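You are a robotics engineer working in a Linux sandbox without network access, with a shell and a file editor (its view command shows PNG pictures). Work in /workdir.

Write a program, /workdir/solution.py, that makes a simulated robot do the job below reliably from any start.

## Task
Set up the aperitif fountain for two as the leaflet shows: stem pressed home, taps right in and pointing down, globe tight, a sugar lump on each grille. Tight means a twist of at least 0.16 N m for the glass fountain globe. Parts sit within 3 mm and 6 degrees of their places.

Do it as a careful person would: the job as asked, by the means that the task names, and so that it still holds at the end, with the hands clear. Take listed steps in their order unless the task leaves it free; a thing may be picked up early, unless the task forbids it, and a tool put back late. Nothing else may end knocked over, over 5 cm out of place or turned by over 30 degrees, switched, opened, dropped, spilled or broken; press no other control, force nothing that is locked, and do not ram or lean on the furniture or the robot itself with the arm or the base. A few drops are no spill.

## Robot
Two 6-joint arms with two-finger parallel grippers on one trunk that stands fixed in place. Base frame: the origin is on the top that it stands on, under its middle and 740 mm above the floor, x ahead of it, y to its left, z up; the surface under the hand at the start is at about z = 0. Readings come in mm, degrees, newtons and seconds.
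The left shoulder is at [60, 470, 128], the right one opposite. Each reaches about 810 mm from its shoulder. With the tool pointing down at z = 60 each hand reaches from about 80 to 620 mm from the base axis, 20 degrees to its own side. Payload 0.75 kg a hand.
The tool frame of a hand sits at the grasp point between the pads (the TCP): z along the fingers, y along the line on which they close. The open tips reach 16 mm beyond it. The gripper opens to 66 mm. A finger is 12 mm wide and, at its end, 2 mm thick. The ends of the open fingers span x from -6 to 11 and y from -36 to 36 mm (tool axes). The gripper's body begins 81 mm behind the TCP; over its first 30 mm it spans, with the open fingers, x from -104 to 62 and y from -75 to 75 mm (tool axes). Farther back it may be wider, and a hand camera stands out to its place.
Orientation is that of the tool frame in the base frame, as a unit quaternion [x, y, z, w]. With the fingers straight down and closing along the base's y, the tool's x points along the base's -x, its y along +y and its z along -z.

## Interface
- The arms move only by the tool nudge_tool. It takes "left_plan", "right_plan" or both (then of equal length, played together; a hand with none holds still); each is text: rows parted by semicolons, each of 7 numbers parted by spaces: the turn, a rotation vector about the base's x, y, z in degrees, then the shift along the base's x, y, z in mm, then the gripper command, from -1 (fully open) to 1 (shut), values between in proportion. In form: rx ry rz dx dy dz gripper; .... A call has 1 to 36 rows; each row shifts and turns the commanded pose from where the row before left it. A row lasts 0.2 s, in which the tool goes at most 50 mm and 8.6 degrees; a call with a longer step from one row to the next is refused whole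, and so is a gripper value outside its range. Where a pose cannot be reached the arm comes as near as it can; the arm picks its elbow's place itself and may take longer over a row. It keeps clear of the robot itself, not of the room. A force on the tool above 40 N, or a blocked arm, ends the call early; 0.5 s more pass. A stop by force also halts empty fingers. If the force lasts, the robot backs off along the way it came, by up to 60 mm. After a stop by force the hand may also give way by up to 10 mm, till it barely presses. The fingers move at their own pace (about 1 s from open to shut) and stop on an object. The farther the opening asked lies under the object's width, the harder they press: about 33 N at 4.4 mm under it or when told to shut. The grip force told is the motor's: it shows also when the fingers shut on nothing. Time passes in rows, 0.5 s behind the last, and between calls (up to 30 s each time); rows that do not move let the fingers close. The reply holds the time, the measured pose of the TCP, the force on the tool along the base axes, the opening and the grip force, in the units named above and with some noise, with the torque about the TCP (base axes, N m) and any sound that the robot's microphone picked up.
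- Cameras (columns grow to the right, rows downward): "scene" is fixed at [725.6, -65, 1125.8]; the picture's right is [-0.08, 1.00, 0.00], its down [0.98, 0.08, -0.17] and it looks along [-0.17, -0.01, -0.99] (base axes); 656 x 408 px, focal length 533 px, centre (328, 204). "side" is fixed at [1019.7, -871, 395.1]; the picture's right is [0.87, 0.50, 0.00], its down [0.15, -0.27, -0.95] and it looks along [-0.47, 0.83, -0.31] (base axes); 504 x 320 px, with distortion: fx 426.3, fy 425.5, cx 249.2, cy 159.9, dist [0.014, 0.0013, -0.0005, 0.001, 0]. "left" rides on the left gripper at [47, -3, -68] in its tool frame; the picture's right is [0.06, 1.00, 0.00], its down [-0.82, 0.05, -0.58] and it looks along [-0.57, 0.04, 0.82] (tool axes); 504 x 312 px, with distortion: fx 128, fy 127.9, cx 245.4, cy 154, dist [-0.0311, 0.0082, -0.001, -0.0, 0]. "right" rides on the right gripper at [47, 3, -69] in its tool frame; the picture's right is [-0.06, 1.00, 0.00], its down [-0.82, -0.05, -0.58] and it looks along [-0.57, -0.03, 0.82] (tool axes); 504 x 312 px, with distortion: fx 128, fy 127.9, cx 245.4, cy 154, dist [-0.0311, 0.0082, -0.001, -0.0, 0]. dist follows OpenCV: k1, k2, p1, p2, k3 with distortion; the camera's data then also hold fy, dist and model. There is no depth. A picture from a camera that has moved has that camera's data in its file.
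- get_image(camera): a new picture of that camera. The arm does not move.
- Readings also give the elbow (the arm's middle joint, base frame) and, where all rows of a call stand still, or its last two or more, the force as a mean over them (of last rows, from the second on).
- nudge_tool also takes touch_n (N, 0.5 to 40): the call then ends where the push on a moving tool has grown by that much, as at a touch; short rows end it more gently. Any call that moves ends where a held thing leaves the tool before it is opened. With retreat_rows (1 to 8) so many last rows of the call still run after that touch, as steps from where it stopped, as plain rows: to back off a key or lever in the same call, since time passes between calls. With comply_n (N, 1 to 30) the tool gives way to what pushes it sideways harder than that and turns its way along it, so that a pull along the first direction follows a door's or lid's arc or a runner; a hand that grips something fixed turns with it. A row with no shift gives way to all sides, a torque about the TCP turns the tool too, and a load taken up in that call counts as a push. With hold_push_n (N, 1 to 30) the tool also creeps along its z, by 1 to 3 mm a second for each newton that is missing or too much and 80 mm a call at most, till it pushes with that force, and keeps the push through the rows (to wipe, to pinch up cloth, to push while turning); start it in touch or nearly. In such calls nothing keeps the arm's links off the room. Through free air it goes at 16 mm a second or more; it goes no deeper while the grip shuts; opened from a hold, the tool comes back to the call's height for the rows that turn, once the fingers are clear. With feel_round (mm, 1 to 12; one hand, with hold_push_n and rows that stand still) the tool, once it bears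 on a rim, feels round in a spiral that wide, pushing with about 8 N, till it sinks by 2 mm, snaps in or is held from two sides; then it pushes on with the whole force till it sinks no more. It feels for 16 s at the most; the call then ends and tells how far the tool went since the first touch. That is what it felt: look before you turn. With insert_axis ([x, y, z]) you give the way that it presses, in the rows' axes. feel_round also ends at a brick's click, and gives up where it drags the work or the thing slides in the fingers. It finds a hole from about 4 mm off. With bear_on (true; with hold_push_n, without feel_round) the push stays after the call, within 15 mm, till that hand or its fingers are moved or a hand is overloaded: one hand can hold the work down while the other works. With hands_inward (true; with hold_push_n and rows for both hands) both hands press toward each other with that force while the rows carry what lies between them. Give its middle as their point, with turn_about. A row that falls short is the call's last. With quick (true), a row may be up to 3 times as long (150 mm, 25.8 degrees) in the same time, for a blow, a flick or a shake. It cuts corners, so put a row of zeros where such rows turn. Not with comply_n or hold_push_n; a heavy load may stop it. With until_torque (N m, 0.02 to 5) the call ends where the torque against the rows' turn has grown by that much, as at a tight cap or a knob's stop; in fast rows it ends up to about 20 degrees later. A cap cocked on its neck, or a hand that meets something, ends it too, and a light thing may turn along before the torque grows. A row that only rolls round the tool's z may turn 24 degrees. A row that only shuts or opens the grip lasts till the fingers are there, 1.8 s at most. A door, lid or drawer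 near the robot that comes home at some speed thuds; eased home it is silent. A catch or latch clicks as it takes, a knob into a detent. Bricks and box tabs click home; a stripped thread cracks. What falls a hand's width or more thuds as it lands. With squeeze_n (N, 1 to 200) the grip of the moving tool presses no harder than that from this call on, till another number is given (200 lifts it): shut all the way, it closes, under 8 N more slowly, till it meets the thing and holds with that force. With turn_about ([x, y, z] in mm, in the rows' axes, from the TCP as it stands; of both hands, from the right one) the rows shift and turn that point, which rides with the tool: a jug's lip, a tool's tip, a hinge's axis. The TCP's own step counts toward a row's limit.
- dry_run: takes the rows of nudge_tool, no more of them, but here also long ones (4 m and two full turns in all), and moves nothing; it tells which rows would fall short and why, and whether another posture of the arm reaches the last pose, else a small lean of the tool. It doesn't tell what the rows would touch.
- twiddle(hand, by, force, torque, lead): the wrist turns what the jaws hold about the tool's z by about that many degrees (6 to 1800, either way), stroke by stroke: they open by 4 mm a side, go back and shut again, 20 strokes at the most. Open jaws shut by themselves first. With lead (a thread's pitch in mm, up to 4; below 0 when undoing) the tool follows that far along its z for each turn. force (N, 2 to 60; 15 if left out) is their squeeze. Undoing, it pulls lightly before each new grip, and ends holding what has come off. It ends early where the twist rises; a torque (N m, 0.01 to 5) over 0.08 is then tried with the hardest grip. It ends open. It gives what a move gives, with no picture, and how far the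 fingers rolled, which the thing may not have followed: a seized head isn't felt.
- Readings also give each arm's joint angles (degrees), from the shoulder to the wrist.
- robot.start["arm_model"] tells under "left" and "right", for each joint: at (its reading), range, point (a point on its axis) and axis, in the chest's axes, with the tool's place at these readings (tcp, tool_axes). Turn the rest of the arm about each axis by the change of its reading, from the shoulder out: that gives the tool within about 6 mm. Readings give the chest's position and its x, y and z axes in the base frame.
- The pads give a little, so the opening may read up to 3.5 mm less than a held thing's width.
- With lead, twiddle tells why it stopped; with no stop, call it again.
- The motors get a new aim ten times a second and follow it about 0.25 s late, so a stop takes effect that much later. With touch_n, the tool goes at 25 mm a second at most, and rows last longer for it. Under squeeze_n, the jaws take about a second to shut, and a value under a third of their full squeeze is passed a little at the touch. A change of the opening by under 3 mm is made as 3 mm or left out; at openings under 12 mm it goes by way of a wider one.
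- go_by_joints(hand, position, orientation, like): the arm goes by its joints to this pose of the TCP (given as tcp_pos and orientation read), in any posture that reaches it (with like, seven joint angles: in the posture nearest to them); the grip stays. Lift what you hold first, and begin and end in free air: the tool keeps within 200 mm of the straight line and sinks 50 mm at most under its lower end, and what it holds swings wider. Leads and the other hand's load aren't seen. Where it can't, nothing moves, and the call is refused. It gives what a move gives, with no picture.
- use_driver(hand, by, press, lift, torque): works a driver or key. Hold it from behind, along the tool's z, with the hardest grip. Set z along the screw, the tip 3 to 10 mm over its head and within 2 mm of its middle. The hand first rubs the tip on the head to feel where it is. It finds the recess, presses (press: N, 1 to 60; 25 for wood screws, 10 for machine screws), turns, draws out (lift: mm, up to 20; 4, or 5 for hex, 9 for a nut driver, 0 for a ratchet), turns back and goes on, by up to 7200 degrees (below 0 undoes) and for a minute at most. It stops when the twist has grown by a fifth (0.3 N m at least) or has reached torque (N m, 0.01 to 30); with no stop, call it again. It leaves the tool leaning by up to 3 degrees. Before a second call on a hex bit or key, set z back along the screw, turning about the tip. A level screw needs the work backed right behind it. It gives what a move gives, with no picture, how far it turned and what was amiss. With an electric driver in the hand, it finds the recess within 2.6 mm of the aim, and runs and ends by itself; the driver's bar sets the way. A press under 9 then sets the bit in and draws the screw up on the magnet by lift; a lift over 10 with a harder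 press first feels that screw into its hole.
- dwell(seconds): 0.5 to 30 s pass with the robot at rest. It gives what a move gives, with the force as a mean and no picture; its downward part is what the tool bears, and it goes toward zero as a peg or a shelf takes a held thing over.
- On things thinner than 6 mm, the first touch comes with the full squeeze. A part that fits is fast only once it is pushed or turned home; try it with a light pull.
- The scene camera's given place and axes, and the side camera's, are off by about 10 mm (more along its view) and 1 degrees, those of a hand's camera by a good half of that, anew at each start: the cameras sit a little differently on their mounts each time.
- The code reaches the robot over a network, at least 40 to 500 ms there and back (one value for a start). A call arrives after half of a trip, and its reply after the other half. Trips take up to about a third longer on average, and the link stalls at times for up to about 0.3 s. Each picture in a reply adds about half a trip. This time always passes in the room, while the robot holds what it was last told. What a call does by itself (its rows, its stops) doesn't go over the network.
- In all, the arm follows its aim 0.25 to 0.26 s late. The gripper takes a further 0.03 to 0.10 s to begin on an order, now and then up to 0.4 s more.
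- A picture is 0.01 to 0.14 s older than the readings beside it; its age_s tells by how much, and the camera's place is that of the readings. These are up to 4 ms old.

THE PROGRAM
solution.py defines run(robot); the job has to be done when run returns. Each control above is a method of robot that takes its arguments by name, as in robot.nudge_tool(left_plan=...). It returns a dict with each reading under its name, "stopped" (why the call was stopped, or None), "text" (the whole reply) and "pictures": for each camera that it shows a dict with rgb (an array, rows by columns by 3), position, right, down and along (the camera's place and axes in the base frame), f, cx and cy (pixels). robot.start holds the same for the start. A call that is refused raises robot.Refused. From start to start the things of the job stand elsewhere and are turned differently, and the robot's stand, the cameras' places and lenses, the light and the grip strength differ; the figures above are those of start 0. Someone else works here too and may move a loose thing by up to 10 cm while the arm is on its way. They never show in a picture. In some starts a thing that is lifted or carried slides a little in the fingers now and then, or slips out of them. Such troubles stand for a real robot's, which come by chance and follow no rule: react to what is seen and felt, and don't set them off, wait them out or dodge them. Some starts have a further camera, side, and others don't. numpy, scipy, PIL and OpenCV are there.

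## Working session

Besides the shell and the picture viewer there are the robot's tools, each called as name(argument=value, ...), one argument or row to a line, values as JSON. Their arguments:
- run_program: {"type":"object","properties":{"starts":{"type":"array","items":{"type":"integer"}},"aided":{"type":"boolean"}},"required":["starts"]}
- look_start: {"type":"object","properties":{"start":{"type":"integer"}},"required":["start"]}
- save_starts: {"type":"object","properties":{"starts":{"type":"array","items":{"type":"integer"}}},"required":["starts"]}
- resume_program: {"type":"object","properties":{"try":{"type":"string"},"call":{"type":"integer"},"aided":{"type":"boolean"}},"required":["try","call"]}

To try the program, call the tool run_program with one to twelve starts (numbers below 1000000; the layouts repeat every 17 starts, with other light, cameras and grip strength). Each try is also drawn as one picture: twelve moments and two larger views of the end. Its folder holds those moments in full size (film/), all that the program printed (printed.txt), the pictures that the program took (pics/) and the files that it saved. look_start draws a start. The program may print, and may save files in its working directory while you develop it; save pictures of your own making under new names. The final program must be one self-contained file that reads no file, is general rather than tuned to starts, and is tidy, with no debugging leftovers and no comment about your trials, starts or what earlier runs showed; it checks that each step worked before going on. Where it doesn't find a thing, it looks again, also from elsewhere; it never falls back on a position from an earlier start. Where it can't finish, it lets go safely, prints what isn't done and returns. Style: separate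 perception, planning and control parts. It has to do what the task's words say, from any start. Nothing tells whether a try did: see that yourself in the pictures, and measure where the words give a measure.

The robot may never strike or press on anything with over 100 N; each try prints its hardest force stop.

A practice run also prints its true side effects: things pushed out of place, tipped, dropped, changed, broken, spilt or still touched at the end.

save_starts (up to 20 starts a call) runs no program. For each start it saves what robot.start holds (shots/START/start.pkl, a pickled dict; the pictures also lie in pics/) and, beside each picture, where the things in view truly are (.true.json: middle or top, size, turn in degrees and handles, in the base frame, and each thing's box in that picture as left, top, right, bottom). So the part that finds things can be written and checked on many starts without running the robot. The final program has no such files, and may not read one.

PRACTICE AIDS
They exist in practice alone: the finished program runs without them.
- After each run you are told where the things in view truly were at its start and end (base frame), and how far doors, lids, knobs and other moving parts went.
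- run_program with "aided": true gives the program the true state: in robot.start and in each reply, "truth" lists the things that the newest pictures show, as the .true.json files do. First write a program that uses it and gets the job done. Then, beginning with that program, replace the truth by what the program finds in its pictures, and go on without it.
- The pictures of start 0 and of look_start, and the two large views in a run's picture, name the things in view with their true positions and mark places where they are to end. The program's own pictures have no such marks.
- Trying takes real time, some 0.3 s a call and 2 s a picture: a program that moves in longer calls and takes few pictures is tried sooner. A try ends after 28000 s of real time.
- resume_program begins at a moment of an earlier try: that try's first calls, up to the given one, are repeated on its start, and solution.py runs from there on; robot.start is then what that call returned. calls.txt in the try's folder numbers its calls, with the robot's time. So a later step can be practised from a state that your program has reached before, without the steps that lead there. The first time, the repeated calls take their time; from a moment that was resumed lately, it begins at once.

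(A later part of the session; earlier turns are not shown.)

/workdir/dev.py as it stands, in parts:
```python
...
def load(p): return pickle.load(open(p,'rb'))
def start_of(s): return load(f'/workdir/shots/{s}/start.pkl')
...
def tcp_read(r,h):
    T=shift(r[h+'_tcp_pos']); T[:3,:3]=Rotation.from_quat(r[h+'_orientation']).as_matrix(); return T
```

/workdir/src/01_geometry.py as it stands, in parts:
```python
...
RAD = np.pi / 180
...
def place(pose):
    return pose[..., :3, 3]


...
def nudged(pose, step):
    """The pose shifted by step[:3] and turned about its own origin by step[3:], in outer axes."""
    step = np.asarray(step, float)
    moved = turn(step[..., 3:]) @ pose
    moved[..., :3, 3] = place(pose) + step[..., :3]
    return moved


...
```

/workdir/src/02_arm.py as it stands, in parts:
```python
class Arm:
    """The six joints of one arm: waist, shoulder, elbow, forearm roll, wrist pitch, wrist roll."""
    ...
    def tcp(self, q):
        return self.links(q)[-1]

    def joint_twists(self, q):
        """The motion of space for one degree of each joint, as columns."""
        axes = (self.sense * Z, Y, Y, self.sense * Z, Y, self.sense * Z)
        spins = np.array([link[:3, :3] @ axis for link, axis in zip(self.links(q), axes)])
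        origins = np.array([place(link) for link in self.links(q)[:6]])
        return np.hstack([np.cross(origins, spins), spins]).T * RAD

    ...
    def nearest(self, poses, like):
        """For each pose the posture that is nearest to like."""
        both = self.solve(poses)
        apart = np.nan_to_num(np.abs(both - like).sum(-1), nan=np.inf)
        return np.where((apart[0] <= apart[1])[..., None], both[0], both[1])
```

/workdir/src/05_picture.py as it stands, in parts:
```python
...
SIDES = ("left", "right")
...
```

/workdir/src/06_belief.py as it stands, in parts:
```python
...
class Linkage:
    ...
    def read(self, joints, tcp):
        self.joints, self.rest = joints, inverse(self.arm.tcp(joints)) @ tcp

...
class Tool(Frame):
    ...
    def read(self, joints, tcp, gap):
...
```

```bash
cd /workdir && cut -c1-230 runs/012_start3/trace.txt | head -150
```

```text
mount True
mount True
glass 0.59 [512.0, -185.0, 49.0] 60.00 0 est [ 511.29 -184.29   62.74] -136.69 16.31
grille 0.78 [639.0, -171.0, 16.0] 79.00 0 est [ 638.02 -171.19   17.89] -75.85 6.12
sugar lump 0.83 [595.0, -369.0, 14.0] 131.00 0 est [ 595.59 -366.43   17.33] 134.24 18.86
tap 0.55 [537.0, -297.0, 28.0] -90.00 1 est [ 535.59 -295.78   27.6 ] -89.10 3.80
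key 0.56 [516.0, -478.0, 8.0] -10.00 96 est [ 515.41 -476.79    5.66] -9.39 100.77
glass 0.70 [493.0, 183.0, 49.0] 4.00 0 est [494.07 181.92  57.7 ] 0.61 1.63
grille 0.93 [618.0, 289.0, 16.0] 176.00 0 est [617.87 287.07  30.43] -165.55 13.63
sugar lump 0.83 [589.0, 454.0, 11.0] 140.00 22 est [589.97 453.43  14.39] 136.50 8.85
tap 0.70 [484.0, 411.0, 18.0] -60.00 15 est [483.73 408.71  21.37] -59.77 15.33
key 0.65 [577.0, 334.0, 16.0] 103.00 96 est [576.04 333.53  13.57] 107.43 96.47
stem 0.52 [404.0, 315.0, 20.0] 100.00 89 est [406.96 313.52  28.65] 99.54 89.06
globe 0.82 [391.0, -180.0, 60.0] 124.00 0 est [ 390.46 -181.65   55.82] 0.28 0.25
== checkpoint 5 setup
    travel 6 l q [ 19.  25.  72.   6. 100.  20.] miss 
  look 7 left plinth:0.69 board:0.71 board:0.37 glass:0.69 grille:0.44 tap:0.52 key:0.42 (1.1s)
    travel 8 l q [ 63.  36.  89. -53. 104.  79.] miss 
  look 9 left board:0.54 glass:0.57 grille:0.28 tap:0.48 key:0.47 (1.1s)
inspected stem [404.0, 315.0, 20.0] 100.00 89 est [403.63 314.8   20.77] 99.70 89.45
plan 1.91 44.00 tilt at goal 59.99 x up 0.87 [  0.    10.53 147.77]
    travel 11 l q [  14.   45.   56.    9.  110. -153.] miss [ 0.9 -0.7  0.8 -0.2 -0.3  0. ]
  look 12 left plinth:0.60 board:0.60 board:0.55 glass:0.17 tap:0.63 stem:0.56 globe:0.59 (1.0s)
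    glide 13 l miss [-0.8  1.5 -1.   0.  -0.2  0.2] push 0.00 F [ 6.5 -0.4 -1.6] T [ 0.1   0.11 -0.01] gap 59.00 sur [ 0.08 -0.94 -0.04  0.24  0.31 -0.33]
    glide 14 l miss [ 0.1 -0.4 -0.6 -0.  -0.2  0. ] push 0.00 F [-7.2  2.6 -0.1] T [-0.03 -0.15 -0.01] gap 59.00 sur [ 0.14  1.12 -0.59  0.18  0.48  0.27]
    glide 15 l miss [-0.2 -1.4 -1.1 -0.2 -0.  -0.1] push 0.00 F [ 7.  -2.8  0.4] T [ 0.01  0.1  -0.01] gap 59.00 sur [ 0.1  -1.15  0.46  0.1  -0.1  -0.12]
    glide 16 l miss [-1.3  0.1  0.1  0.2  0.4 -0.1] push 0.00 F [-1.5 -0.6 -2.3] T [-0.09 -0.1   0.03] gap 59.00 sur [-0.22 -1.17 -0.19 -0.14 -0.14  0.05]
    jaws 17 (0, 200) gap 44.10 grip 25.50
taken [-0.    0.69 -0.38  0.23 -0.    0.  ]
    glide 18 l miss [-0.8 -0.5 -4.   0.1  0.5  0.1] push 0.00 F [-0.9 -0.4 -6.4] T [ 0.03 -0.3  -0.02] gap 43.90 sur [-0.18 -1.65 -0.42  0.19  0.15  0.15]
  look 19 left plinth:0.62 board:0.70 board:0.57 glass:0.25 tap:0.53 stem:0.49 globe:0.54 (1.0s)
lifted [ 0.08 -0.45  0.99 11.25 -0.19  0.25] [404.0, 315.0, 52.0] 100.00 79 est [404.66 313.1   51.91] 99.74 79.16
    travel 21 l q [ 34.  34.  59.  46.  76. 106.] miss [-0.6 -1.2 -3.2  0.1  0.5 -0.2]
  look 22 left plinth:0.58 board:0.84 board:0.57 glass:0.30 grille:0.76 tap:0.39 glass:0.25 stem:0.52 globe:0.63 (1.0s)
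    travel 23 r q [ 77.  42.  71. -72.  70.  80.] miss 
  look 24 right plinth:0.62 board:0.58 board:0.52 glass:0.29 grille:0.69 glass:0.18 grille:0.20 tap:0.63 stem:0.55 (1.4s)
    glide 25 l miss [-0.1 -0.1 -1.2 -0.   0.4 -0.1] push 0.00 F [ 4.9 -3.5 -2.3] T [ 0.13  0.04 -0.07] gap 43.90 sur [-0.17 -1.13  0.63  0.1  -0.41 -0.28]
  look 26 left plinth:0.65 board:0.88 board:0.57 glass:0.24 grille:0.77 tap:0.46 glass:0.25 stem:0.58 globe:0.69 (0.9s)
  look 27 right plinth:0.66 board:0.63 board:0.56 glass:0.28 grille:0.63 glass:0.21 grille:0.22 tap:0.65 stem:0.64 (1.2s)
brought [ 0.08 -0.83 -0.44 11.41 -0.18  0.11] [-2.74 -0.67 21.43  0.14  0.25 -0.09] [446.0, 36.0, 125.0] -12.00 0 est [444.4   34.92 125.99] -12.29 0.27 [447.0, 36.0, 19.0] -12.00 0 est [446.9   35.21  19.06] -12.20 0.04
== checkpoint 27 brought
    glide 28 l miss [ 0.6  0.5 -0.3 -0.   0.2 -0.1] push 0.00 F [ 1.2 -1.2 -1.2] T [ 0.12  0.03 -0.08] gap 43.90 sur [-0.21  1.13  0.23 -0.01 -0.19 -0.12]
    glide 29 l miss [ 0.6  0.4  1.1 -0.1  0.3 -0.2] push 0.00 F [ 6.2 -2.3 -1. ] T [ 0.19  0.01 -0.05] gap 43.90 sur [ 0.32 -1.29  1.01  0.13 -0.74 -0.41]
    glide 30 l miss [ 0.4  0.   1.  -0.1 -0.   0.1] push 0.00 F [ 5.4 -3.2 -2.5] T [ 0.08  0.07 -0.08] gap 43.90 sur [ 0.17 -1.13  0.83 -0.14 -0.41 -0.39]
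    glide 31 l miss [-0.1 -0.2 -1.4  0.  -0.2 -0. ] push 0.00 F [ 1.7  1.  -1.8] T [ 0.24 -0.08 -0.09] gap 43.90 sur [0.18 1.15 0.19 0.13 0.09 0.12]
    glide 32 l miss [ 0.2 -0.3  0.2 -0.2  0.1 -0.1] push 0.00 F [ 1.6  0.7 -0.8] T [ 0.21  0.01 -0.08] gap 43.90 sur [ 0.2   1.06  0.61  0.07 -0.31 -0.09]
    glide 33 l miss [-0.2  0.1 -0.7  0.  -0.   0. ] push 0.00 F [ 0.8 -0.7 -0.8] T [ 0.15 -0.04 -0.1 ] gap 43.90 sur [ 0.18  1.13  0.42  0.2  -0.12 -0.14]
    glide 34 l miss [ 0.1 -0.3  0.9 -0.1  0.1  0. ] push 0.00 F [1.9 0.3 0.1] T [ 0.27 -0.02 -0.09] gap 43.90 sur [ 0.19  1.04  0.81  0.22 -0.44 -0.42]
    glide 35 l miss [ 0.  -0.3  3.  -0.1  0.   0.2] push 0.00 F [1.1 1.8 1.1] T [ 0.27  0.06 -0.12] gap 43.90 sur [ 0.17  1.25  0.82  0.24 -0.41 -0.65]
    glide 36 l miss [-0.1 -1.   5.8 -0.5  0.2  0. ] push 0.00 F [1.8 0.1 6.6] T [ 0.24  0.16 -0.15] gap 44.00 sur [ 0.19  1.28  1.1  -0.16 -0.63 -0.72]
    glide 37 l miss [-0.3 -0.7  5.3 -0.3 -0.2  0. ] push 7.00 F [ 3.5 -3.  16.1] T [ 0.01  0.21 -0.09] gap 43.90 sur [ 0.12  1.43  0.89  0.21 -0.49 -0.55]
  # 38 STOP None ["left joints allow a turn about the tool's z of: [270.0, -70.0]", 'the right forearm leant on something, up to 21 N', 'heard: snap']
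    glide 38 l miss [ 0.3  2.5  5.3  0.6 -0.8  0. ] push 14.00 F [ 3.9 -2.  24.5] T [-0.17  0.41 -0.06] gap 43.90 sur [ 0.18  1.77  0.79  1.25 -0.64 -0.84]
    glide 39 l miss [ 0.1  1.4  3.9  0.6 -1.2 -0.1] push 14.00 F [ 6.3 -5.  23.1] T [-0.13  0.34 -0.18] gap 44.00 sur [ 0.    1.8   0.52  1.3  -0.14 -0.59]
    glide 40 l miss [-0.1 -0.   5.6  0.2 -1.   0.1] push 14.00 F [ 6.6 -7.5 22.9] T [-0.24  0.31 -0.08] gap 44.00 sur [-0.2   1.8   0.67  0.95 -0.13 -0.64]
    glide 41 l miss [ 1.2  4.5 -3.1  2.  -1.3 -0.1] push 21.00 F [10.2 -9.2 22.8] T [-0.26  0.29  0.02] gap 43.80 sur [-0.3   1.41  0.46  2.3  -0.25 -0.94]
  # 42 STOP stopped in row 4 (left hand): the held thing left the tool; the commanded pose is now the measured one ["left joints allow a turn about the tool's z of: [270.0, -70.0]", 'the right forearm leant on something, up to 23 
    glide 42 l miss [ -1.3  16.6 -42.3   6.3   0.5  -1.4] push 21.00 F [-0.8 -0.5 -0.2] T [ 0.03 -0.06  0.02] gap 0.00 sur [ 0.03 -0.67 -1.05  4.13 -0.1   0.28]
    glide 43 l miss [ -2.   12.9 -21.8   4.2  -0.5  -1.5] push 21.00 F [ 1.6 -1.1  2.1] T [ 0.    0.12 -0.02] gap 0.00 sur [ 0.05  0.37 -0.63  3.24 -0.22  0.18]
    glide 44 l miss [ -3.7  10.8 -17.9   3.   -0.1  -1.3] push 21.00 F [ 1.  -0.7  1.9] T [ 0.04  0.08 -0.08] gap 0.00 sur [ 0.07  0.65 -0.95  2.23  0.17  0.46]
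    glide 45 l miss [ -3.5   9.3 -13.5   2.3  -0.4  -1.3] push 21.00 F [0.4 1.1 3.6] T [ 0.17 -0.01 -0.02] gap 0.00 sur [ 0.08  0.91 -0.94  1.8   0.22  0.67]
    glide 46 l miss [-0.2  0.5  5.6 -0.3 -0.9 -0.3] push 21.00 F [ 4.2 -3.5 19.7] T [-0.11  0.15 -0.03] gap 0.00 sur [ 0.05  2.12 -0.14  0.36  0.04  0.09]
    glide 47 l miss [-0.5  0.3  5.7 -0.2 -1.4 -0.5] push 28.00 F [ 5.8 -5.8 25.6] T [-0.12  0.07 -0.01] gap 0.00 sur [-0.13  2.22 -0.42  0.33  0.25  0.39]
inserted [ -13.27   96.1  -122.84   17.97   -3.13   -6.52]
    jaws 50 (10.0,) gap 10.00 grip 0.00
    glide 51 l miss [ 1.8 -1.8 13.9 -1.  -0.8  0. ] push 0.00 F [-0.4 -0.3 -2.2] T [-0.05 -0.06  0.08] gap 10.00 sur [-0.15 -0.02  0.19 -0.51 -0.34  0.05]
  look 52 left plinth:0.65 board:0.66 glass:0.31 stem:0.16 (0.9s)
  look 53 right plinth:0.55 board:0.63 board:0.54 glass:0.26 grille:0.64 glass:0.14 grille:0.23 tap:0.64 stem:0.23 (1.0s)
released [ -10.84   94.8  -116.82   17.62   -3.76   -6.42] [447.0, 37.0, 104.0] -12.00 0 est [444.42 107.63 -16.35] -18.99 17.97 [447.0, 37.0, 19.0] -12.00 0 est [446.89  35.32  19.05] -12.10 0.03
    travel 54 l q [ -1. -19.  96.   1.  94.  -1.] miss 
    travel 55 r q [ -0. -16.  91.  -1.  95.   3.] miss 
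== checkpoint 55 done
    travel 56 r q [ 20.  33.  54.  20.  89. 113.] miss 
  look 57 right plinth:0.72 board:0.60 grille:0.65 lump:0.71 tap:0.50 key:0.46 globe:0.78 (0.8s)
    travel 58 r q [ 54.  30.  77. -50.  77.  38.] miss 
  look 59 right plinth:0.50 board:0.75 grille:0.64 lump:0.82 tap:0.36 globe:0.88 (1.0s)
inspected glass [512.0, -185.0, 49.0] 60.00 0 est [ 512.15 -186.2    48.58] -8.46 0.60
plan 0.00 51.70 tilt at goal 29.98 x up -0.50 [ 0.16  0.16 72.6 ]
    travel 60 r q [ 21.  21.  85.  27.  55. -55.] miss [13.  -7.1 16.6 -0.3  2.  -3.7]
  look 61 right plinth:0.55 board:0.64 board:0.76 glass:0.60 grille:0.71 tap:0.12 glass:0.23 grille:0.54 globe:0.70 (0.9s)
    glide 62 r miss [ 7.8  1.7 19.7  0.2  1.6 -2.8] push 0.00 F [ 0.9 -0.5  2.5] T [-0.01  0.09  0.06] gap 66.00 sur [ 0.53  1.56  5.04  2.27 -4.59 -6.3 ]
    glide 63 r miss [ 6.9  2.8 28.3  0.7  0.9 -2.4] push 0.00 F [5.2 1.9 0.3] T [-0.07  0.08  0.03] gap 66.00 sur [ 0.48 -0.89  5.55  2.18 -4.93 -6.1 ]
    glide 64 r miss [ 4.3  1.7 16.2  0.4  1.9 -2.6] push 0.00 F [-0.2  0.9  2. ] T [-0.02  0.1   0.06] gap 66.00 sur [ 0.51  1.6   4.65  2.   -4.32 -6.  ]
    glide 65 r miss [ 3.3  2.  14.9  0.5  2.  -2.5] push 0.00 F [1.3 0.4 2.4] T [-0.04  0.11  0.07] gap 66.00 sur [ 0.52  1.15  4.44  1.69 -4.25 -5.67]
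    glide 66 r miss [ 1.5  1.5 11.8  0.4  2.3 -2.5] push 0.00 F [1.6 0.4 1.3] T [-0.04  0.17  0.06] gap 66.00 sur [ 0.45  1.58  4.15  1.84 -4.17 -5.78]
    glide 67 r miss [ 0.3  0.8 13.5  0.5  2.4 -2.7] push 0.00 F [ 1.3 -0.2  1.8] T [0.01 0.11 0.04] gap 66.00 sur [ 0.54  1.88  3.94  2.05 -4.3  -6.2 ]
    glide 68 r miss [-1.6  1.1  7.   0.3  2.6 -2.4] push 0.00 F [ 0.4 -0.3  1.4] T [-0.04  0.13  0.05] gap 66.00 sur [ 0.46  1.8   3.53  1.73 -3.98 -5.56]
    glide 69 r miss [ 1.8 -6.1  4.8  0.3  2.6 -3.3] push 0.00 F [1.1 0.4 0.5] T [-0.01  0.12  0.05] gap 66.00 sur [ 0.29  1.79  3.28  1.87 -3.68 -5.6 ]
    jaws 70 (0, 18) gap 51.80 grip 16.70
taken [-3.1  -3.1   4.16 -0.53  0.53 -0.  ]
    glide 71 r miss [11.9  3.6 34.2  0.7  0.4 -2.8] push 0.00 F [-0.3  0.5 -2.8] T [-0.02 -0.1  -0.05] gap 51.80 sur [ 0.39 -2.28  4.9   0.38 -3.82 -4.38]
  look 72 right plinth:0.58 board:0.77 board:0.90 glass:0.54 grille:0.63 grille:0.54 stem:0.19 globe:0.84 (0.9s)
lifted [-4.82 -4.42  3.07  0.69  1.2   1.03] [527.0, -182.0, 129.0] 57.00 1 est [ 526.95 -182.59  129.04] 14.70 2.07
    travel 73 r q [ 61.  34.  60. -12.  60.  32.] miss [ 5.9 -0.7 26.   0.4  0.7 -2.5]
  look 74 right plinth:0.58 board:0.76 board:0.47 glass:0.46 grille:0.70 glass:0.33 grille:0.32 stem:0.29 (1.1s)
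    travel 75 l q [  71.   10.  131. -115.   47.   83.] miss 
  look 76 left plinth:0.53 board:0.63 glass:0.36 grille:0.50 glass:0.29 stem:0.12 (0.9s)
    glide 77 r miss [-2.  -7.4 -0.2 -2.   0.6  0.9] push 0.00 F [ 0.5  1.4 -0.3] T [-0.11  0.09 -0.03] gap 51.80 sur [ 0.8   2.13  1.99 -1.89 -3.3   0.34]
    glide 78 r miss [ 6.2  8.9 24.6  2.5 -0.6 -0.8] push 0.00 F [-1.9 -5.2 -1.6] T [-0.15  0.04  0.  ] gap 51.80 sur [ 0.85  1.9   1.84 -2.07 -3.37  1.19]
    glide 79 r miss [-1.3 -2.2  9.   0.3  0.3 -0.6] push 0.00 F [ 3.8  5.7 -0.7] T [-0.1   0.08 -0.02] gap 51.80 sur [ 0.76 -0.47  2.18 -2.03 -2.71  0.93]
    glide 80 r miss [-2.1 -2.4  0.7 -1.5  0.   1.7] push 0.00 F [0.5 0.4 0.5] T [-0.13  0.05 -0.03] gap 51.80 sur [ 0.7   2.05  2.21 -2.02 -3.07  0.94]
    glide 81 r miss [ 2.1 -5.3 -1.2 -0.9  0.5 -0.7] push 0.00 F [-0.6 -0.4  0.1] T [-0.13  0.03 -0.04] gap 51.80 sur [ 0.46  2.03  2.03 -1.8  -2.99  1.28]
  look 82 right plinth:0.57 board:0.74 board:0.44 glass:0.48 grille:0.67 glass:0.27 grille:0.31 stem:0.30 (0.9s)
  look 83 left plinth:0.52 board:0.52 glass:0.38 grille:0.23 glass:0.40 stem:0.11 (1.0s)
brought [-4.94 -4.71  3.17  0.97  0.27  1.33] [ 1.28 -7.07  9.14 -1.14  1.34 -0.81] [379.0, 44.0, 69.0] 30.00 1 est [379.5   43.2   69.77] -12.82 1.79 [447.0, 37.0, 19.0] -12.00 0 est [447.08  35.2   19.15] -11.99 0.05
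== checkpoint 83 brought
    glide 84 r miss [ 1.5 -3.5 -1.6 -0.7  0.3 -0.4] push 0.00 F [2.  0.4 6.3] T [-0.28  0.   -0.05] gap 51.80 sur [ 0.87  2.06  1.97 -1.77 -2.75  1.19]
    glide 85 r miss [-1.8 -0.3 14.1  1.2 -0.3 -0.1] push 0.00 F [ 1.9  4.2 -2.1] T [-0.1   0.07 -0.03] gap 51.80 sur [ 0.72 -0.56  1.88 -1.97 -2.51  1.19]
    glide 86 r miss [17.3  6.6 23.6  2.3 -2.2  0.5] push 0.00 F [-0.8 -3.3 -1.1] T [-0.11  0.08 -0.05] gap 51.80 sur [ 0.41  1.94  1.75 -1.9  -2.37  0.71]
    glide 87 r miss [-0.8  1.4 17.3  1.5 -0.4  0.1] push 0.00 F [ 2.3  5.4 -0.5] T [-0.07  0.04  0.  ] gap 51.80 sur [ 0.74 -0.45  2.23 -2.11 -2.43  1.42]
    glide 88 r miss [ 3.2 -3.6  0.3 -0.2  0.  -0.5] push 0.00 F [0.4 0.5 0.1] T [-0.07  0.07  0.  ] gap 51.80 sur [ 0.42  2.12  1.89 -1.84 -2.52  1.15]
    glide 89 r miss [ 0.9 -2.4  0.9 -0.4 -0.  -0.3] push 0.00 F [ 0.6 -0.3  3.7] T [-0.24  0.01 -0.04] gap 51.80 sur [ 0.86  2.24  1.99 -1.62 -2.83  1.22]
    glide 90 r miss [ 0.1 -0.9  2.8  0.7  1.1  0.6] push 0.00 F [ 6.1  1.1 11.2] T [-0.5  -0.26 -0.1 ] gap 51.90 sur [ 1.37  2.57  1.93 -0.22 -2.13  0.72]
    glide 91 r miss [ 0.2 -0.4  5.5  0.6 -0.4 -0.1] push 0.00 F [1.6 1.2 5.2] T [ 0.    0.1  -0.03] gap 51.80 sur [ 0.77  2.79  1.62 -1.63 -1.96  0.97]
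    glide 92 r miss [-7.2  1.   8.8 -1.   2.8 -0.1] push 2.00 F [-2.9 -5.1 -1.1] T [ 0.13 -0.05  0.04] gap 51.70 sur [ 0.5   1.82  1.01 -1.46 -2.29  0.78]
    glide 94 r miss [-1.3  1.  15.8  1.4 -0.5 -0.2] push 0.00 F [2.9 5.9 0.4] T [-0.11  0.1  -0.04] gap 51.70 sur [ 0.62 -0.61  2.28 -1.97 -2.63  0.92]
  look 95 right plinth:0.58 board:0.74 board:0.43 glass:0.47 grille:0.65 glass:0.20 grille:0.32 stem:0.15 (0.9s)
  look 96 left plinth:0.51 board:0.66 glass:0.36 grille:0.35 glass:0.39 stem:0.09 (1.2s)
    glide 97 r miss [-2.1 -0.4 -1.3  0.2  0.7  0.2] push 0.00 F [0.8 0.2 0.3] T [-0.11  0.06 -0.05] gap 51.70 sur [ 0.77  2.24  1.68 -2.7  -2.23  1.67]
    glide 98 r miss [ 1.6 -0.1 14.3 -1.   0.3 -1.3] push 0.00 F [-2.7 -5.1 -1.5] T [0.1  0.   0.03] gap 51.70 sur [ 0.65  1.9   1.33 -2.29 -2.23  1.61]
    glide 99 r miss [10.9 -5.4 17.7  1.5 -0.5 -1.3] push 0.00 F [ 3.   5.4 -1.7] T [-0.1   0.02 -0.05] gap 51.70 sur [ 0.47 -0.64  2.16 -2.4  -2.6   1.58]
    glide 100 r miss [-1.4 -1.  -1.5 -0.1  0.1  0.1] push 0.00 F [-0.1  0.1  1.1] T [-0.08  0.04 -0.04] gap 51.70 sur [ 0.71  2.28  1.46 -2.03 -2.09  1.32]
    glide 101 r miss [ 6.9 -6.4  7.5 -1.4  2.1 -1.2] push 0.00 F [-2.3 -5.8 -1.8] T [ 0.06 -0.08  0.  ] gap 51.70 sur [ 0.42  1.84  1.06 -1.49 -2.08  0.96]
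    glide 102 r miss [-0.1  2.1 18.6  1.6 -0.7 -0. ] push 0.00 F [ 2.7  5.9 -0.7] T [-0.11  0.09 -0.04] gap 51.70 sur [ 0.71 -0.77  2.23 -2.33 -2.66  1.66]
    glide 103 r miss [ 5.2 -5.8  5.1 -1.   2.9 -1.5] push 0.00 F [-3.  -4.9 -1.6] T [ 0.09 -0.05  0.  ] gap 51.70 sur [ 0.56  1.62  1.52 -1.48 -2.01  0.85]
    glide 104 r miss [ 1.1  2.2 18.5  2.  -0.6  0.3] push 0.00 F [ 2.7  7.  -0.5] T [-0.13  0.08 -0.04] gap 51.70 sur [ 0.89 -0.8   2.08 -2.6  -2.13  1.79]
    glide 105 r miss [ 2.3 -3.6  3.  -3.4 -0.   0.4] push 2.00 F [-1.9 -6.3 -2. ] T [ 0.06 -0.07  0.03] gap 51.70 sur [ 0.73  1.12  1.49 -1.87 -2.17  0.83]
    glide 106 r miss [-5.1  2.  10.8  2.5  3.  -1.8] push 2.00 F [ 2.8  4.2 -1.7] T [-0.08  0.11 -0.03] gap 51.70 sur [ 0.44 -1.37  2.66 -1.75 -3.57  0.87]
    glide 108 r miss [-0.6  0.2 -2.5 -0.   0.4 -0. ] push 0.00 F [1.2 0.4 1.1] T [-0.14  0.08 -0.03] gap 51.70 sur [ 0.8   2.    1.61 -2.61 -2.39  1.67]
  look 109 right plinth:0.61 board:0.73 board:0.43 glass:0.50 grille:0.64 glass:0.29 grille:0.33 stem:0.21 (1.1s)
  look 110 left plinth:0.51 board:0.51 glass:0.38 grille:0.18 glass:0.40 stem:0.11 (1.1s)
    glide 111 r miss [ 1.   3.5 18.6  1.5 -0.3  0.6] push 0.00 F [ 2.5  6.1 -1.3] T [-0.1   0.13 -0.08] gap 51.70 sur [ 0.81 -1.2   2.45 -3.26 -2.75  2.73]
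    glide 112 r miss [-1.8  0.5 -2.4  0.3  0.   0.5] push 0.00 F [0.2 0.7 1.1] T [-0.01  0.06 -0.03] gap 51.70 sur [ 0.71  2.03  1.23 -2.26 -1.7   1.58]
    glide 113 r miss [14.4 -9.5  7.4 -1.5  0.2 -2.9] push 0.00 F [-3.2 -4.3 -1.4] T [ 0.09 -0.02  0.  ] gap 51.70 sur [ 0.48  1.55  0.87 -2.27 -1.46  1.68]
    glide 114 r miss [-8.7  4.8  8.8  1.8  2.3  1.5] push 0.00 F [ 4.3  5.2 -1.4] T [-0.15  0.03 -0.03] gap 51.70 sur [ 0.81 -1.26  1.58 -2.22 -2.09  1.39]
    glide 115 r miss [-6.4 -9.  -1.3 -2.4  1.2 -1.3] push 0.00 F [-1.6 -0.1  5. ] T [0.37 0.11 0.02] gap 51.50 sur [ 0.36  2.11  1.02 -2.39 -1.01  1.19]
    glide 116 r miss [ 9.1 -6.5  3.4 -0.6 -1.2  1. ] push 0.00 F [-2.2 -2.1  9.6] T [-0.19  0.01 -0.13] gap 51.50 sur [ 0.28  2.5   0.92 -2.16 -1.66  1.78]
    glide 117 r miss [-3.  -1.9  5.7 -0.3  2.9 -2.1] push 0.00 F [-0.4 -5.7  3. ] T [-0.04 -0.14  0.05] gap 51.50 sur [ 1.02  1.89  0.68 -1.   -1.62  1.89]
    glide 118 r miss [-2.2  0.3  5.1  0.2  0.4  0.2] push 2.00 F [2.8 4.  2. ] T [-0.15  0.15 -0.08] gap 51.50 sur [ 0.71 -1.08  1.58 -3.12 -2.69  2.27]
    glide 119 r miss [ 0.9 -0.2  5.7  1.   0.3 -0. ] push 2.00 F [-1.3  6.6  9.8] T [ 0.16  0.12 -0.04] gap 51.50 sur [-0.41  2.62  1.24 -3.15 -1.63  1.97]
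    glide 121 r miss [ 2.   9.1  6.3  1.3 -0.2  0.5] push 0.00 F [-1.8 -5.7 -0.8] T [-0.1   0.04 -0.06] gap 51.50 sur [ 0.74  1.16  0.73 -2.98 -2.27  2.14]
  look 122 right plinth:0.57 board:0.74 board:0.46 glass:0.53 grille:0.66 glass:0.26 grille:0.26 stem:0.22 (0.8s)
  look 123 left plinth:0.50 board:0.49 glass:0.36 grille:0.24 glass:0.37 stem:0.13 (1.0s)
    glide 124 r miss [-3.1  1.7  3.8  0.7  0.8  1.4] push 0.00 F [ 2.3  4.8 -1.6] T [-0.11  0.05 -0.07] gap 51.50 sur [ 0.87 -1.35  1.08 -4.57 -1.42  3.97]
    glide 125 r miss [-0.3 -2.   1.3 -1.6  0.8 -0.3] push 0.00 F [-1.2 -2.1 -0.6] T [-0.01  0.04  0.02] gap 51.50 sur [ 0.82  1.42  0.21 -3.99 -0.54  3.54]
    glide 126 r miss [-4.1  2.4  1.3  0.1  0.7  1.1] push 0.00 F [ 2.3  5.2 -2.4] T [-0.11  0.07 -0.09] gap 51.50 sur [ 0.74 -1.25  1.34 -4.28 -1.69  3.71]
    glide 127 r miss [-0.4 -8.  -2.4 -1.6  1.1 -1.3] push 0.00 F [-3.9  5.4  6. ] T [0.53 0.14 0.15] gap 51.60 sur [-0.63  1.7   1.18 -3.47 -0.26  2.19]
    glide 128 r miss [ 0.4  9.1  6.8  1.2 -0.2  0.8] push 0.00 F [-2.1 -3.8 -1.6] T [-0.11  0.04 -0.08] gap 51.50 sur [ 0.68  1.1   0.63 -3.7  -1.78  3.02]
    glide 129 r miss [ 12.  -15.6  -1.8  -2.2   0.5  -2.2] push 0.00 F [ 2.5  5.1 -1.6] T [ 0.08 -0.05  0.05] gap 51.50 sur [ 0.64 -1.49  1.41 -3.35 -0.68  3.02]
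    glide 130 r miss [-1.2 -1.5 -4.5 -0.7  0.2  0.8] push 0.00 F [1.6 1.1 2.4] T [-0.14 -0.03 -0.07] gap 51.10 sur [ 0.93  1.59  0.72 -3.41 -1.46  3.21]
```

View /workdir/runs/012_start3/film.png

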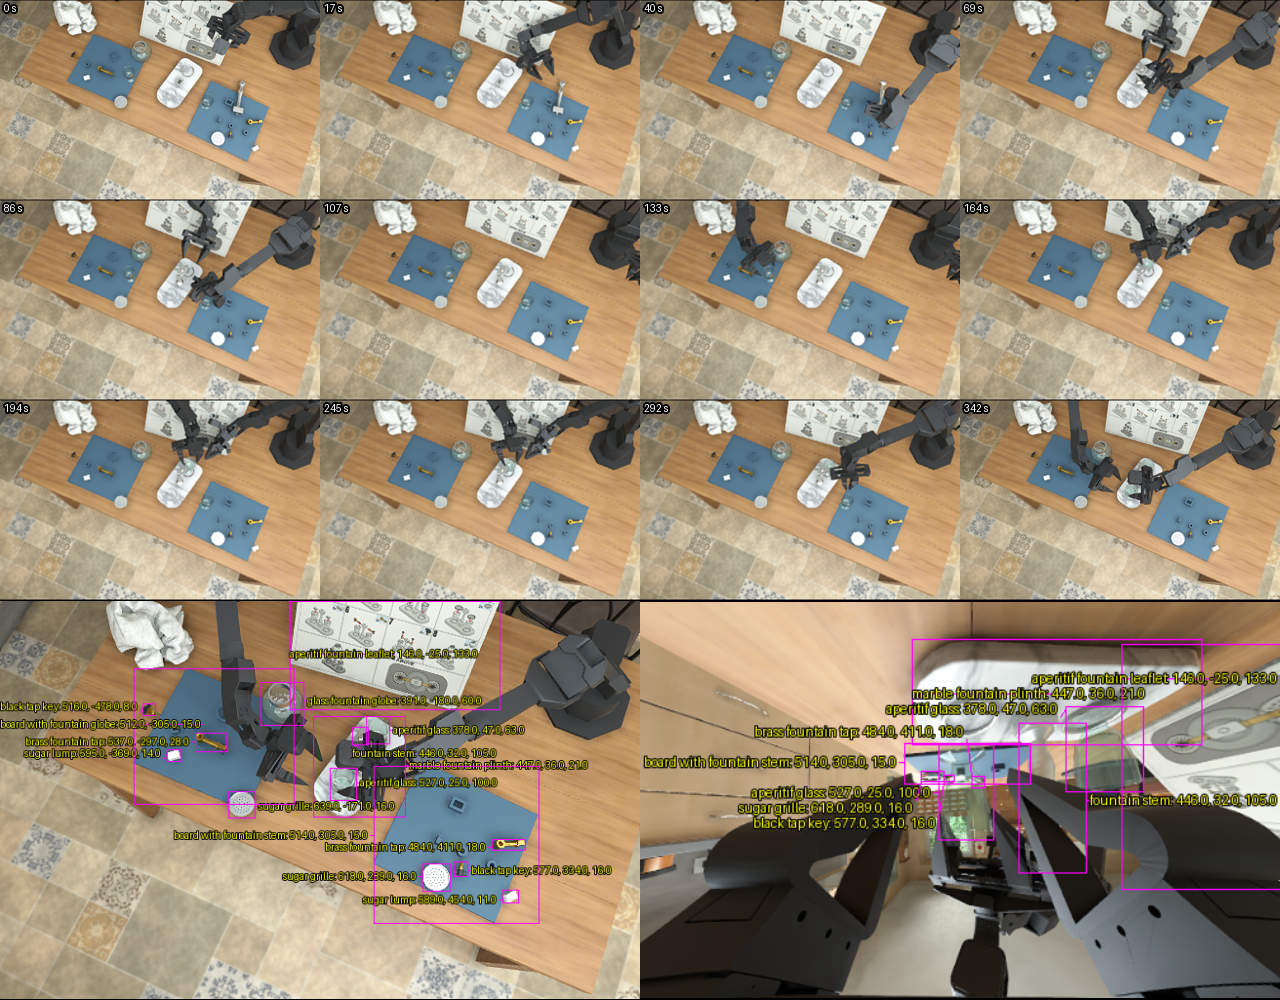

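```bash
cd /workdir && cat > t5.py <<'EOF'
exec(open('/workdir/dev.py').read())
log=load(sys.argv[1]+'/log.pkl'); st=start_of(int(sys.argv[1].split('start')[1]))
print([t['name'] for t in (lambda x:x if isinstance(x,list) else x['things'])(log[4][3]['truth'])])
print(log[37][3]['text']); print(log[41][3]['text'][:300]); print(log[37][3].keys())
arms={s:Arm(st,s) for s in SIDES}; cmd={s:arms[s].tcp(np.array([0,-20,100,0,90,0.])) for s in SIDES}
rows=[]
for n,name,k,r in log:
    if name!='nudge_tool': continue
    if 'leant' in r['text'] and n<30: print(n,[l for l in r['text'].split('\n') if 'leant' in l])
    for s in SIDES:
        if s+'_plan' in k:
            for row in k[s+'_plan'].split(';'):
                v=np.array(row.split(),float); cmd[s]=nudged(cmd[s],np.roll(v[:6],3))
            if r['stopped']: continue
            arm=arms[s]; q=np.delete(r[s+'_joint angles'],2); lead=arm.nearest(cmd[s],q)-q
            J=arm.joint_twists(q)/RAD; p=place(arm.tcp(q)); F=np.array(r[s+'_contact_force']); T=np.array(r[s+'_ft_torque'])
            Jv=J[:3]+np.cross(J[3:].T,p).T
            tau=-(Jv.T@F/1000+J[3:].T@T)
            if 28<=n<=48 or n>160: print(n,s,'lead',lead,'tau',tau,'K',(tau/(lead*RAD)).round(0))
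    if r['stopped']:
        for s in SIDES: cmd[s]=tcp_read(r,s)
EOF
python3 t5.py runs/012_start3
```

```text
['marble fountain plinth', 'aperitif glass', 'sugar grille', 'sugar lump', 'brass fountain tap', 'black tap key', 'aperitif glass', 'sugar grille', 'sugar lump', 'brass fountain tap', 'black tap key', 'fountain stem', 'glass fountain globe', 'striped t-shirt', 'board with fountain stem', 'board with fountain globe']
t: 75.7
left_tcp_pos: [446.2, 46.2, 160.8]
left_orientation: [-0.579, 0.71, -0.227, -0.329]
left_contact_force: [3.9, -2.0, 24.5]
left_ft_torque: [-0.17, 0.41, -0.06]
left_finger_gap: 43.9
left_gripper_force: 24.9
left_joint angles: [33.5, 33.8, 0.0, 65.4, 47.8, 71.1, 99.5]
left_elbow: [240.0, 351.0, 344.0]
right_tcp_pos: [363.5, 35.4, 117.9]
right_orientation: [-0.19, 0.813, -0.132, 0.535]
right_contact_force: [1.5, -2.6, 3.4]
right_ft_torque: [0.07, 0.05, 0.04]
right_finger_gap: 66.0
right_gripper_force: 0.1
right_joint angles: [76.7, 41.9, 0.0, 70.7, -72.2, 70.4, 79.8]
right_elbow: [115.9, -231.9, 312.1]
left joints allow a turn about the tool's z of: [270.0, -70.0]
the right forearm leant on something, up to 21 N
chest position: [-0.0, -0.0, 128.0]
chest axes: [[1.0, 0.0, 0.0004], [0.0, 1.0, 0.0], [-0.0004, 0.0, 1.0]]
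heard: snap
t: 81.9
left_tcp_pos: [446.7, 69.2, 102.2]
left_orientation: [-0.586, 0.743, -0.181, -0.268]
left_contact_force: [-0.8, -0.5, -0.2]
left_ft_torque: [0.03, -0.06, 0.02]
left_finger_gap: 0.0
left_gripper_force: 19.2
left_joint angles: [33.8, 35.0, 0.0, 70.3, 39.4, 68.1, 97.2]
left_elbow: [244.1, 347.0
dict_keys(['stopped', 'text', 't', 'left_tcp_pos', 'left_orientation', 'left_contact_force', 'left_ft_torque', 'left_finger_gap', 'left_gripper_force', 'left_joint angles', 'left_elbow', 'right_tcp_pos', 'right_orientation', 'right_contact_force', 'right_ft_torque', 'right_finger_gap', 'right_gripper_force', 'right_joint angles', 'right_elbow', "left joints allow a turn about the tool's z of", 'the right forearm leant on something, up to 21 N', 'chest position', 'chest axes', 'heard', 'truth'])
23 ['the right forearm leant on something, up to 22 N']
25 ['the right forearm leant on something, up to 20 N']
28 ['the right forearm leant on something, up to 21 N']
28 left lead [-0.22 -0.66 -0.36  0.75 -0.12 -0.07] tau [-0.04 -0.84 -0.22  0.19  0.18  0.01] K [ 10.  73.  36.  15. -82.  -6.]
29 ['the right forearm leant on something, up to 21 N']
29 left lead [ 0.32 -3.04  0.34  0.92 -0.61 -0.38] tau [ 1.68 -0.98  0.62  0.4   1.2  -0.01] K [ 303.   18.  104.   25. -113.    2.]
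30 left lead [ 0.12 -2.93  0.29  0.67 -0.38 -0.41] tau [ 0.97 -1.79  0.11  0.33  1.06 -0.01] K [ 455.   35.   21.   28. -159.    2.]
31 left lead [ 0.17 -0.62 -0.46  0.82  0.2   0.18] tau [ 1.02 -1.1  -0.53  0.72  0.13  0.07] K [340. 101.  65.  50.  37.  21.]
32 left lead [ 0.17 -0.68 -0.08  0.86 -0.19 -0.06] tau [ 0.87 -0.61 -0.23  0.46  0.11  0.  ] K [287.  51. 169.  31. -33.  -2.]
33 left lead [ 0.16 -0.63 -0.22  0.96  0.03 -0.1 ] tau [-0.03 -0.53 -0.13  0.23  0.1   0.06] K [-11.  48.  35.  14. 195. -37.]
34 left lead [ 0.16 -0.75  0.22  1.04 -0.34 -0.39] tau [ 0.83 -0.13  0.16  0.37  0.21  0.02] K [291.  10.  41.  20. -34.  -3.]
35 left lead [ 0.17 -0.57  0.25  1.   -0.39 -0.6 ] tau [ 1.04  0.42  0.16  0.33 -0.11 -0.02] K [361. -42.  36.  19.  16.   2.]
36 left lead [ 0.17 -0.49  0.46  0.59 -0.48 -0.68] tau [ 0.65  3.36  2.23 -0.69  0.13 -0.06] K [ 222. -395.  277.  -67.  -16.    5.]
37 left lead [ 0.07  0.5   0.86 -1.43 -0.31 -0.65] tau [ 0.25  8.64  6.11 -2.52  0.85 -0.09] K [ 196.  993.  409.  101. -159.    8.]
38 left lead [ 0.18  1.64  1.36 -2.71 -0.39 -1.  ] tau [ 0.82 13.24  8.88 -3.77  0.92 -0.21] K [ 268.  462.  375.   80. -136.   12.]
39 left lead [-0.02  1.72  1.08 -2.51  0.21 -0.7 ] tau [ 0.55 12.39  9.18 -3.66  1.54 -0.09] K [-1466.   413.   489.    83.   421.     7.]
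40 left lead [-0.22  1.76  1.25 -2.75  0.3  -0.64] tau [-0.19 12.32  9.58 -3.95  1.93 -0.12] K [ 50. 402. 438.  82. 367.  11.]
41 left lead [-0.31  2.13  1.68 -3.03  0.31 -0.99] tau [ 0.71 12.28 10.42 -3.85  2.82 -0.17] K [-133.  330.  355.   73.  529.   10.]
43 left lead [ 0.06  0.97  0.33 -0.08 -0.4  -0.02] tau [ 0.18  1.13  1.06 -0.34  0.27 -0.05] K [168.  66. 181. 244. -39. 107.]
44 left lead [ 0.06  1.22 -0.03 -0.42 -0.16  0.18] tau [ 0.03  1.01  0.82 -0.21  0.11  0.02] K [   27.    47. -1419.    28.   -39.     7.]
45 left lead [ 0.07  1.44 -0.07 -0.36 -0.3   0.35] tau [ 0.54  1.75  0.87  0.02 -0.09 -0.01] K [ 457.   70. -756.   -2.   17.   -2.]
46 left lead [ 0.07  2.73  0.72 -1.69 -0.29 -0.16] tau [ 0.19 10.67  7.26 -2.14  0.79 -0.02] K [ 149.  224.  578.   73. -159.    6.]
47 left lead [-0.12  3.57  0.98 -2.49 -0.06  0.28] tau [-0.07 14.04  9.89 -2.85  1.34 -0.  ] K [   31.   225.   579.    65. -1209.    -0.]
48 left lead [ 0.   -1.29 -0.44 -0.12 -0.4   0.29] tau [-0.38 -1.16 -0.56  0.09  0.07  0.04] K [-5108.    51.    73.   -41.   -11.     7.]
161 left lead [ 1.48 -0.1   4.91  1.35 -4.96 -1.28] tau [ 3.67  6.47  1.83  0.09 -1.37  0.04] K [  143. -3741.    21.     4.    16.    -2.]
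163 right lead [ 0.06 -0.3   1.82  1.16 -2.23 -3.87] tau [-1.23 -0.19 -0.91  0.1  -0.93  0.  ] K [-1187.    36.   -29.     5.    24.    -0.]
165 left lead [ 2.24  0.9   5.59  0.38 -5.   -1.69] tau [ 6.11 14.46  8.18 -0.82  0.92 -0.22] K [ 156.  925.   84. -125.  -11.    7.]
166 left lead [ 2.29  1.76  5.59 -0.37 -4.88 -2.43] tau [ 6.37 17.19  9.82 -1.35  1.12 -0.42] K [159. 559. 101. 210. -13.  10.]
167 left lead [ 2.71  2.1   6.02 -0.14 -4.59 -3.04] tau [ 8.13 19.7  12.03 -1.49  2.08 -0.49] K [172. 537. 115. 592. -26.   9.]
```

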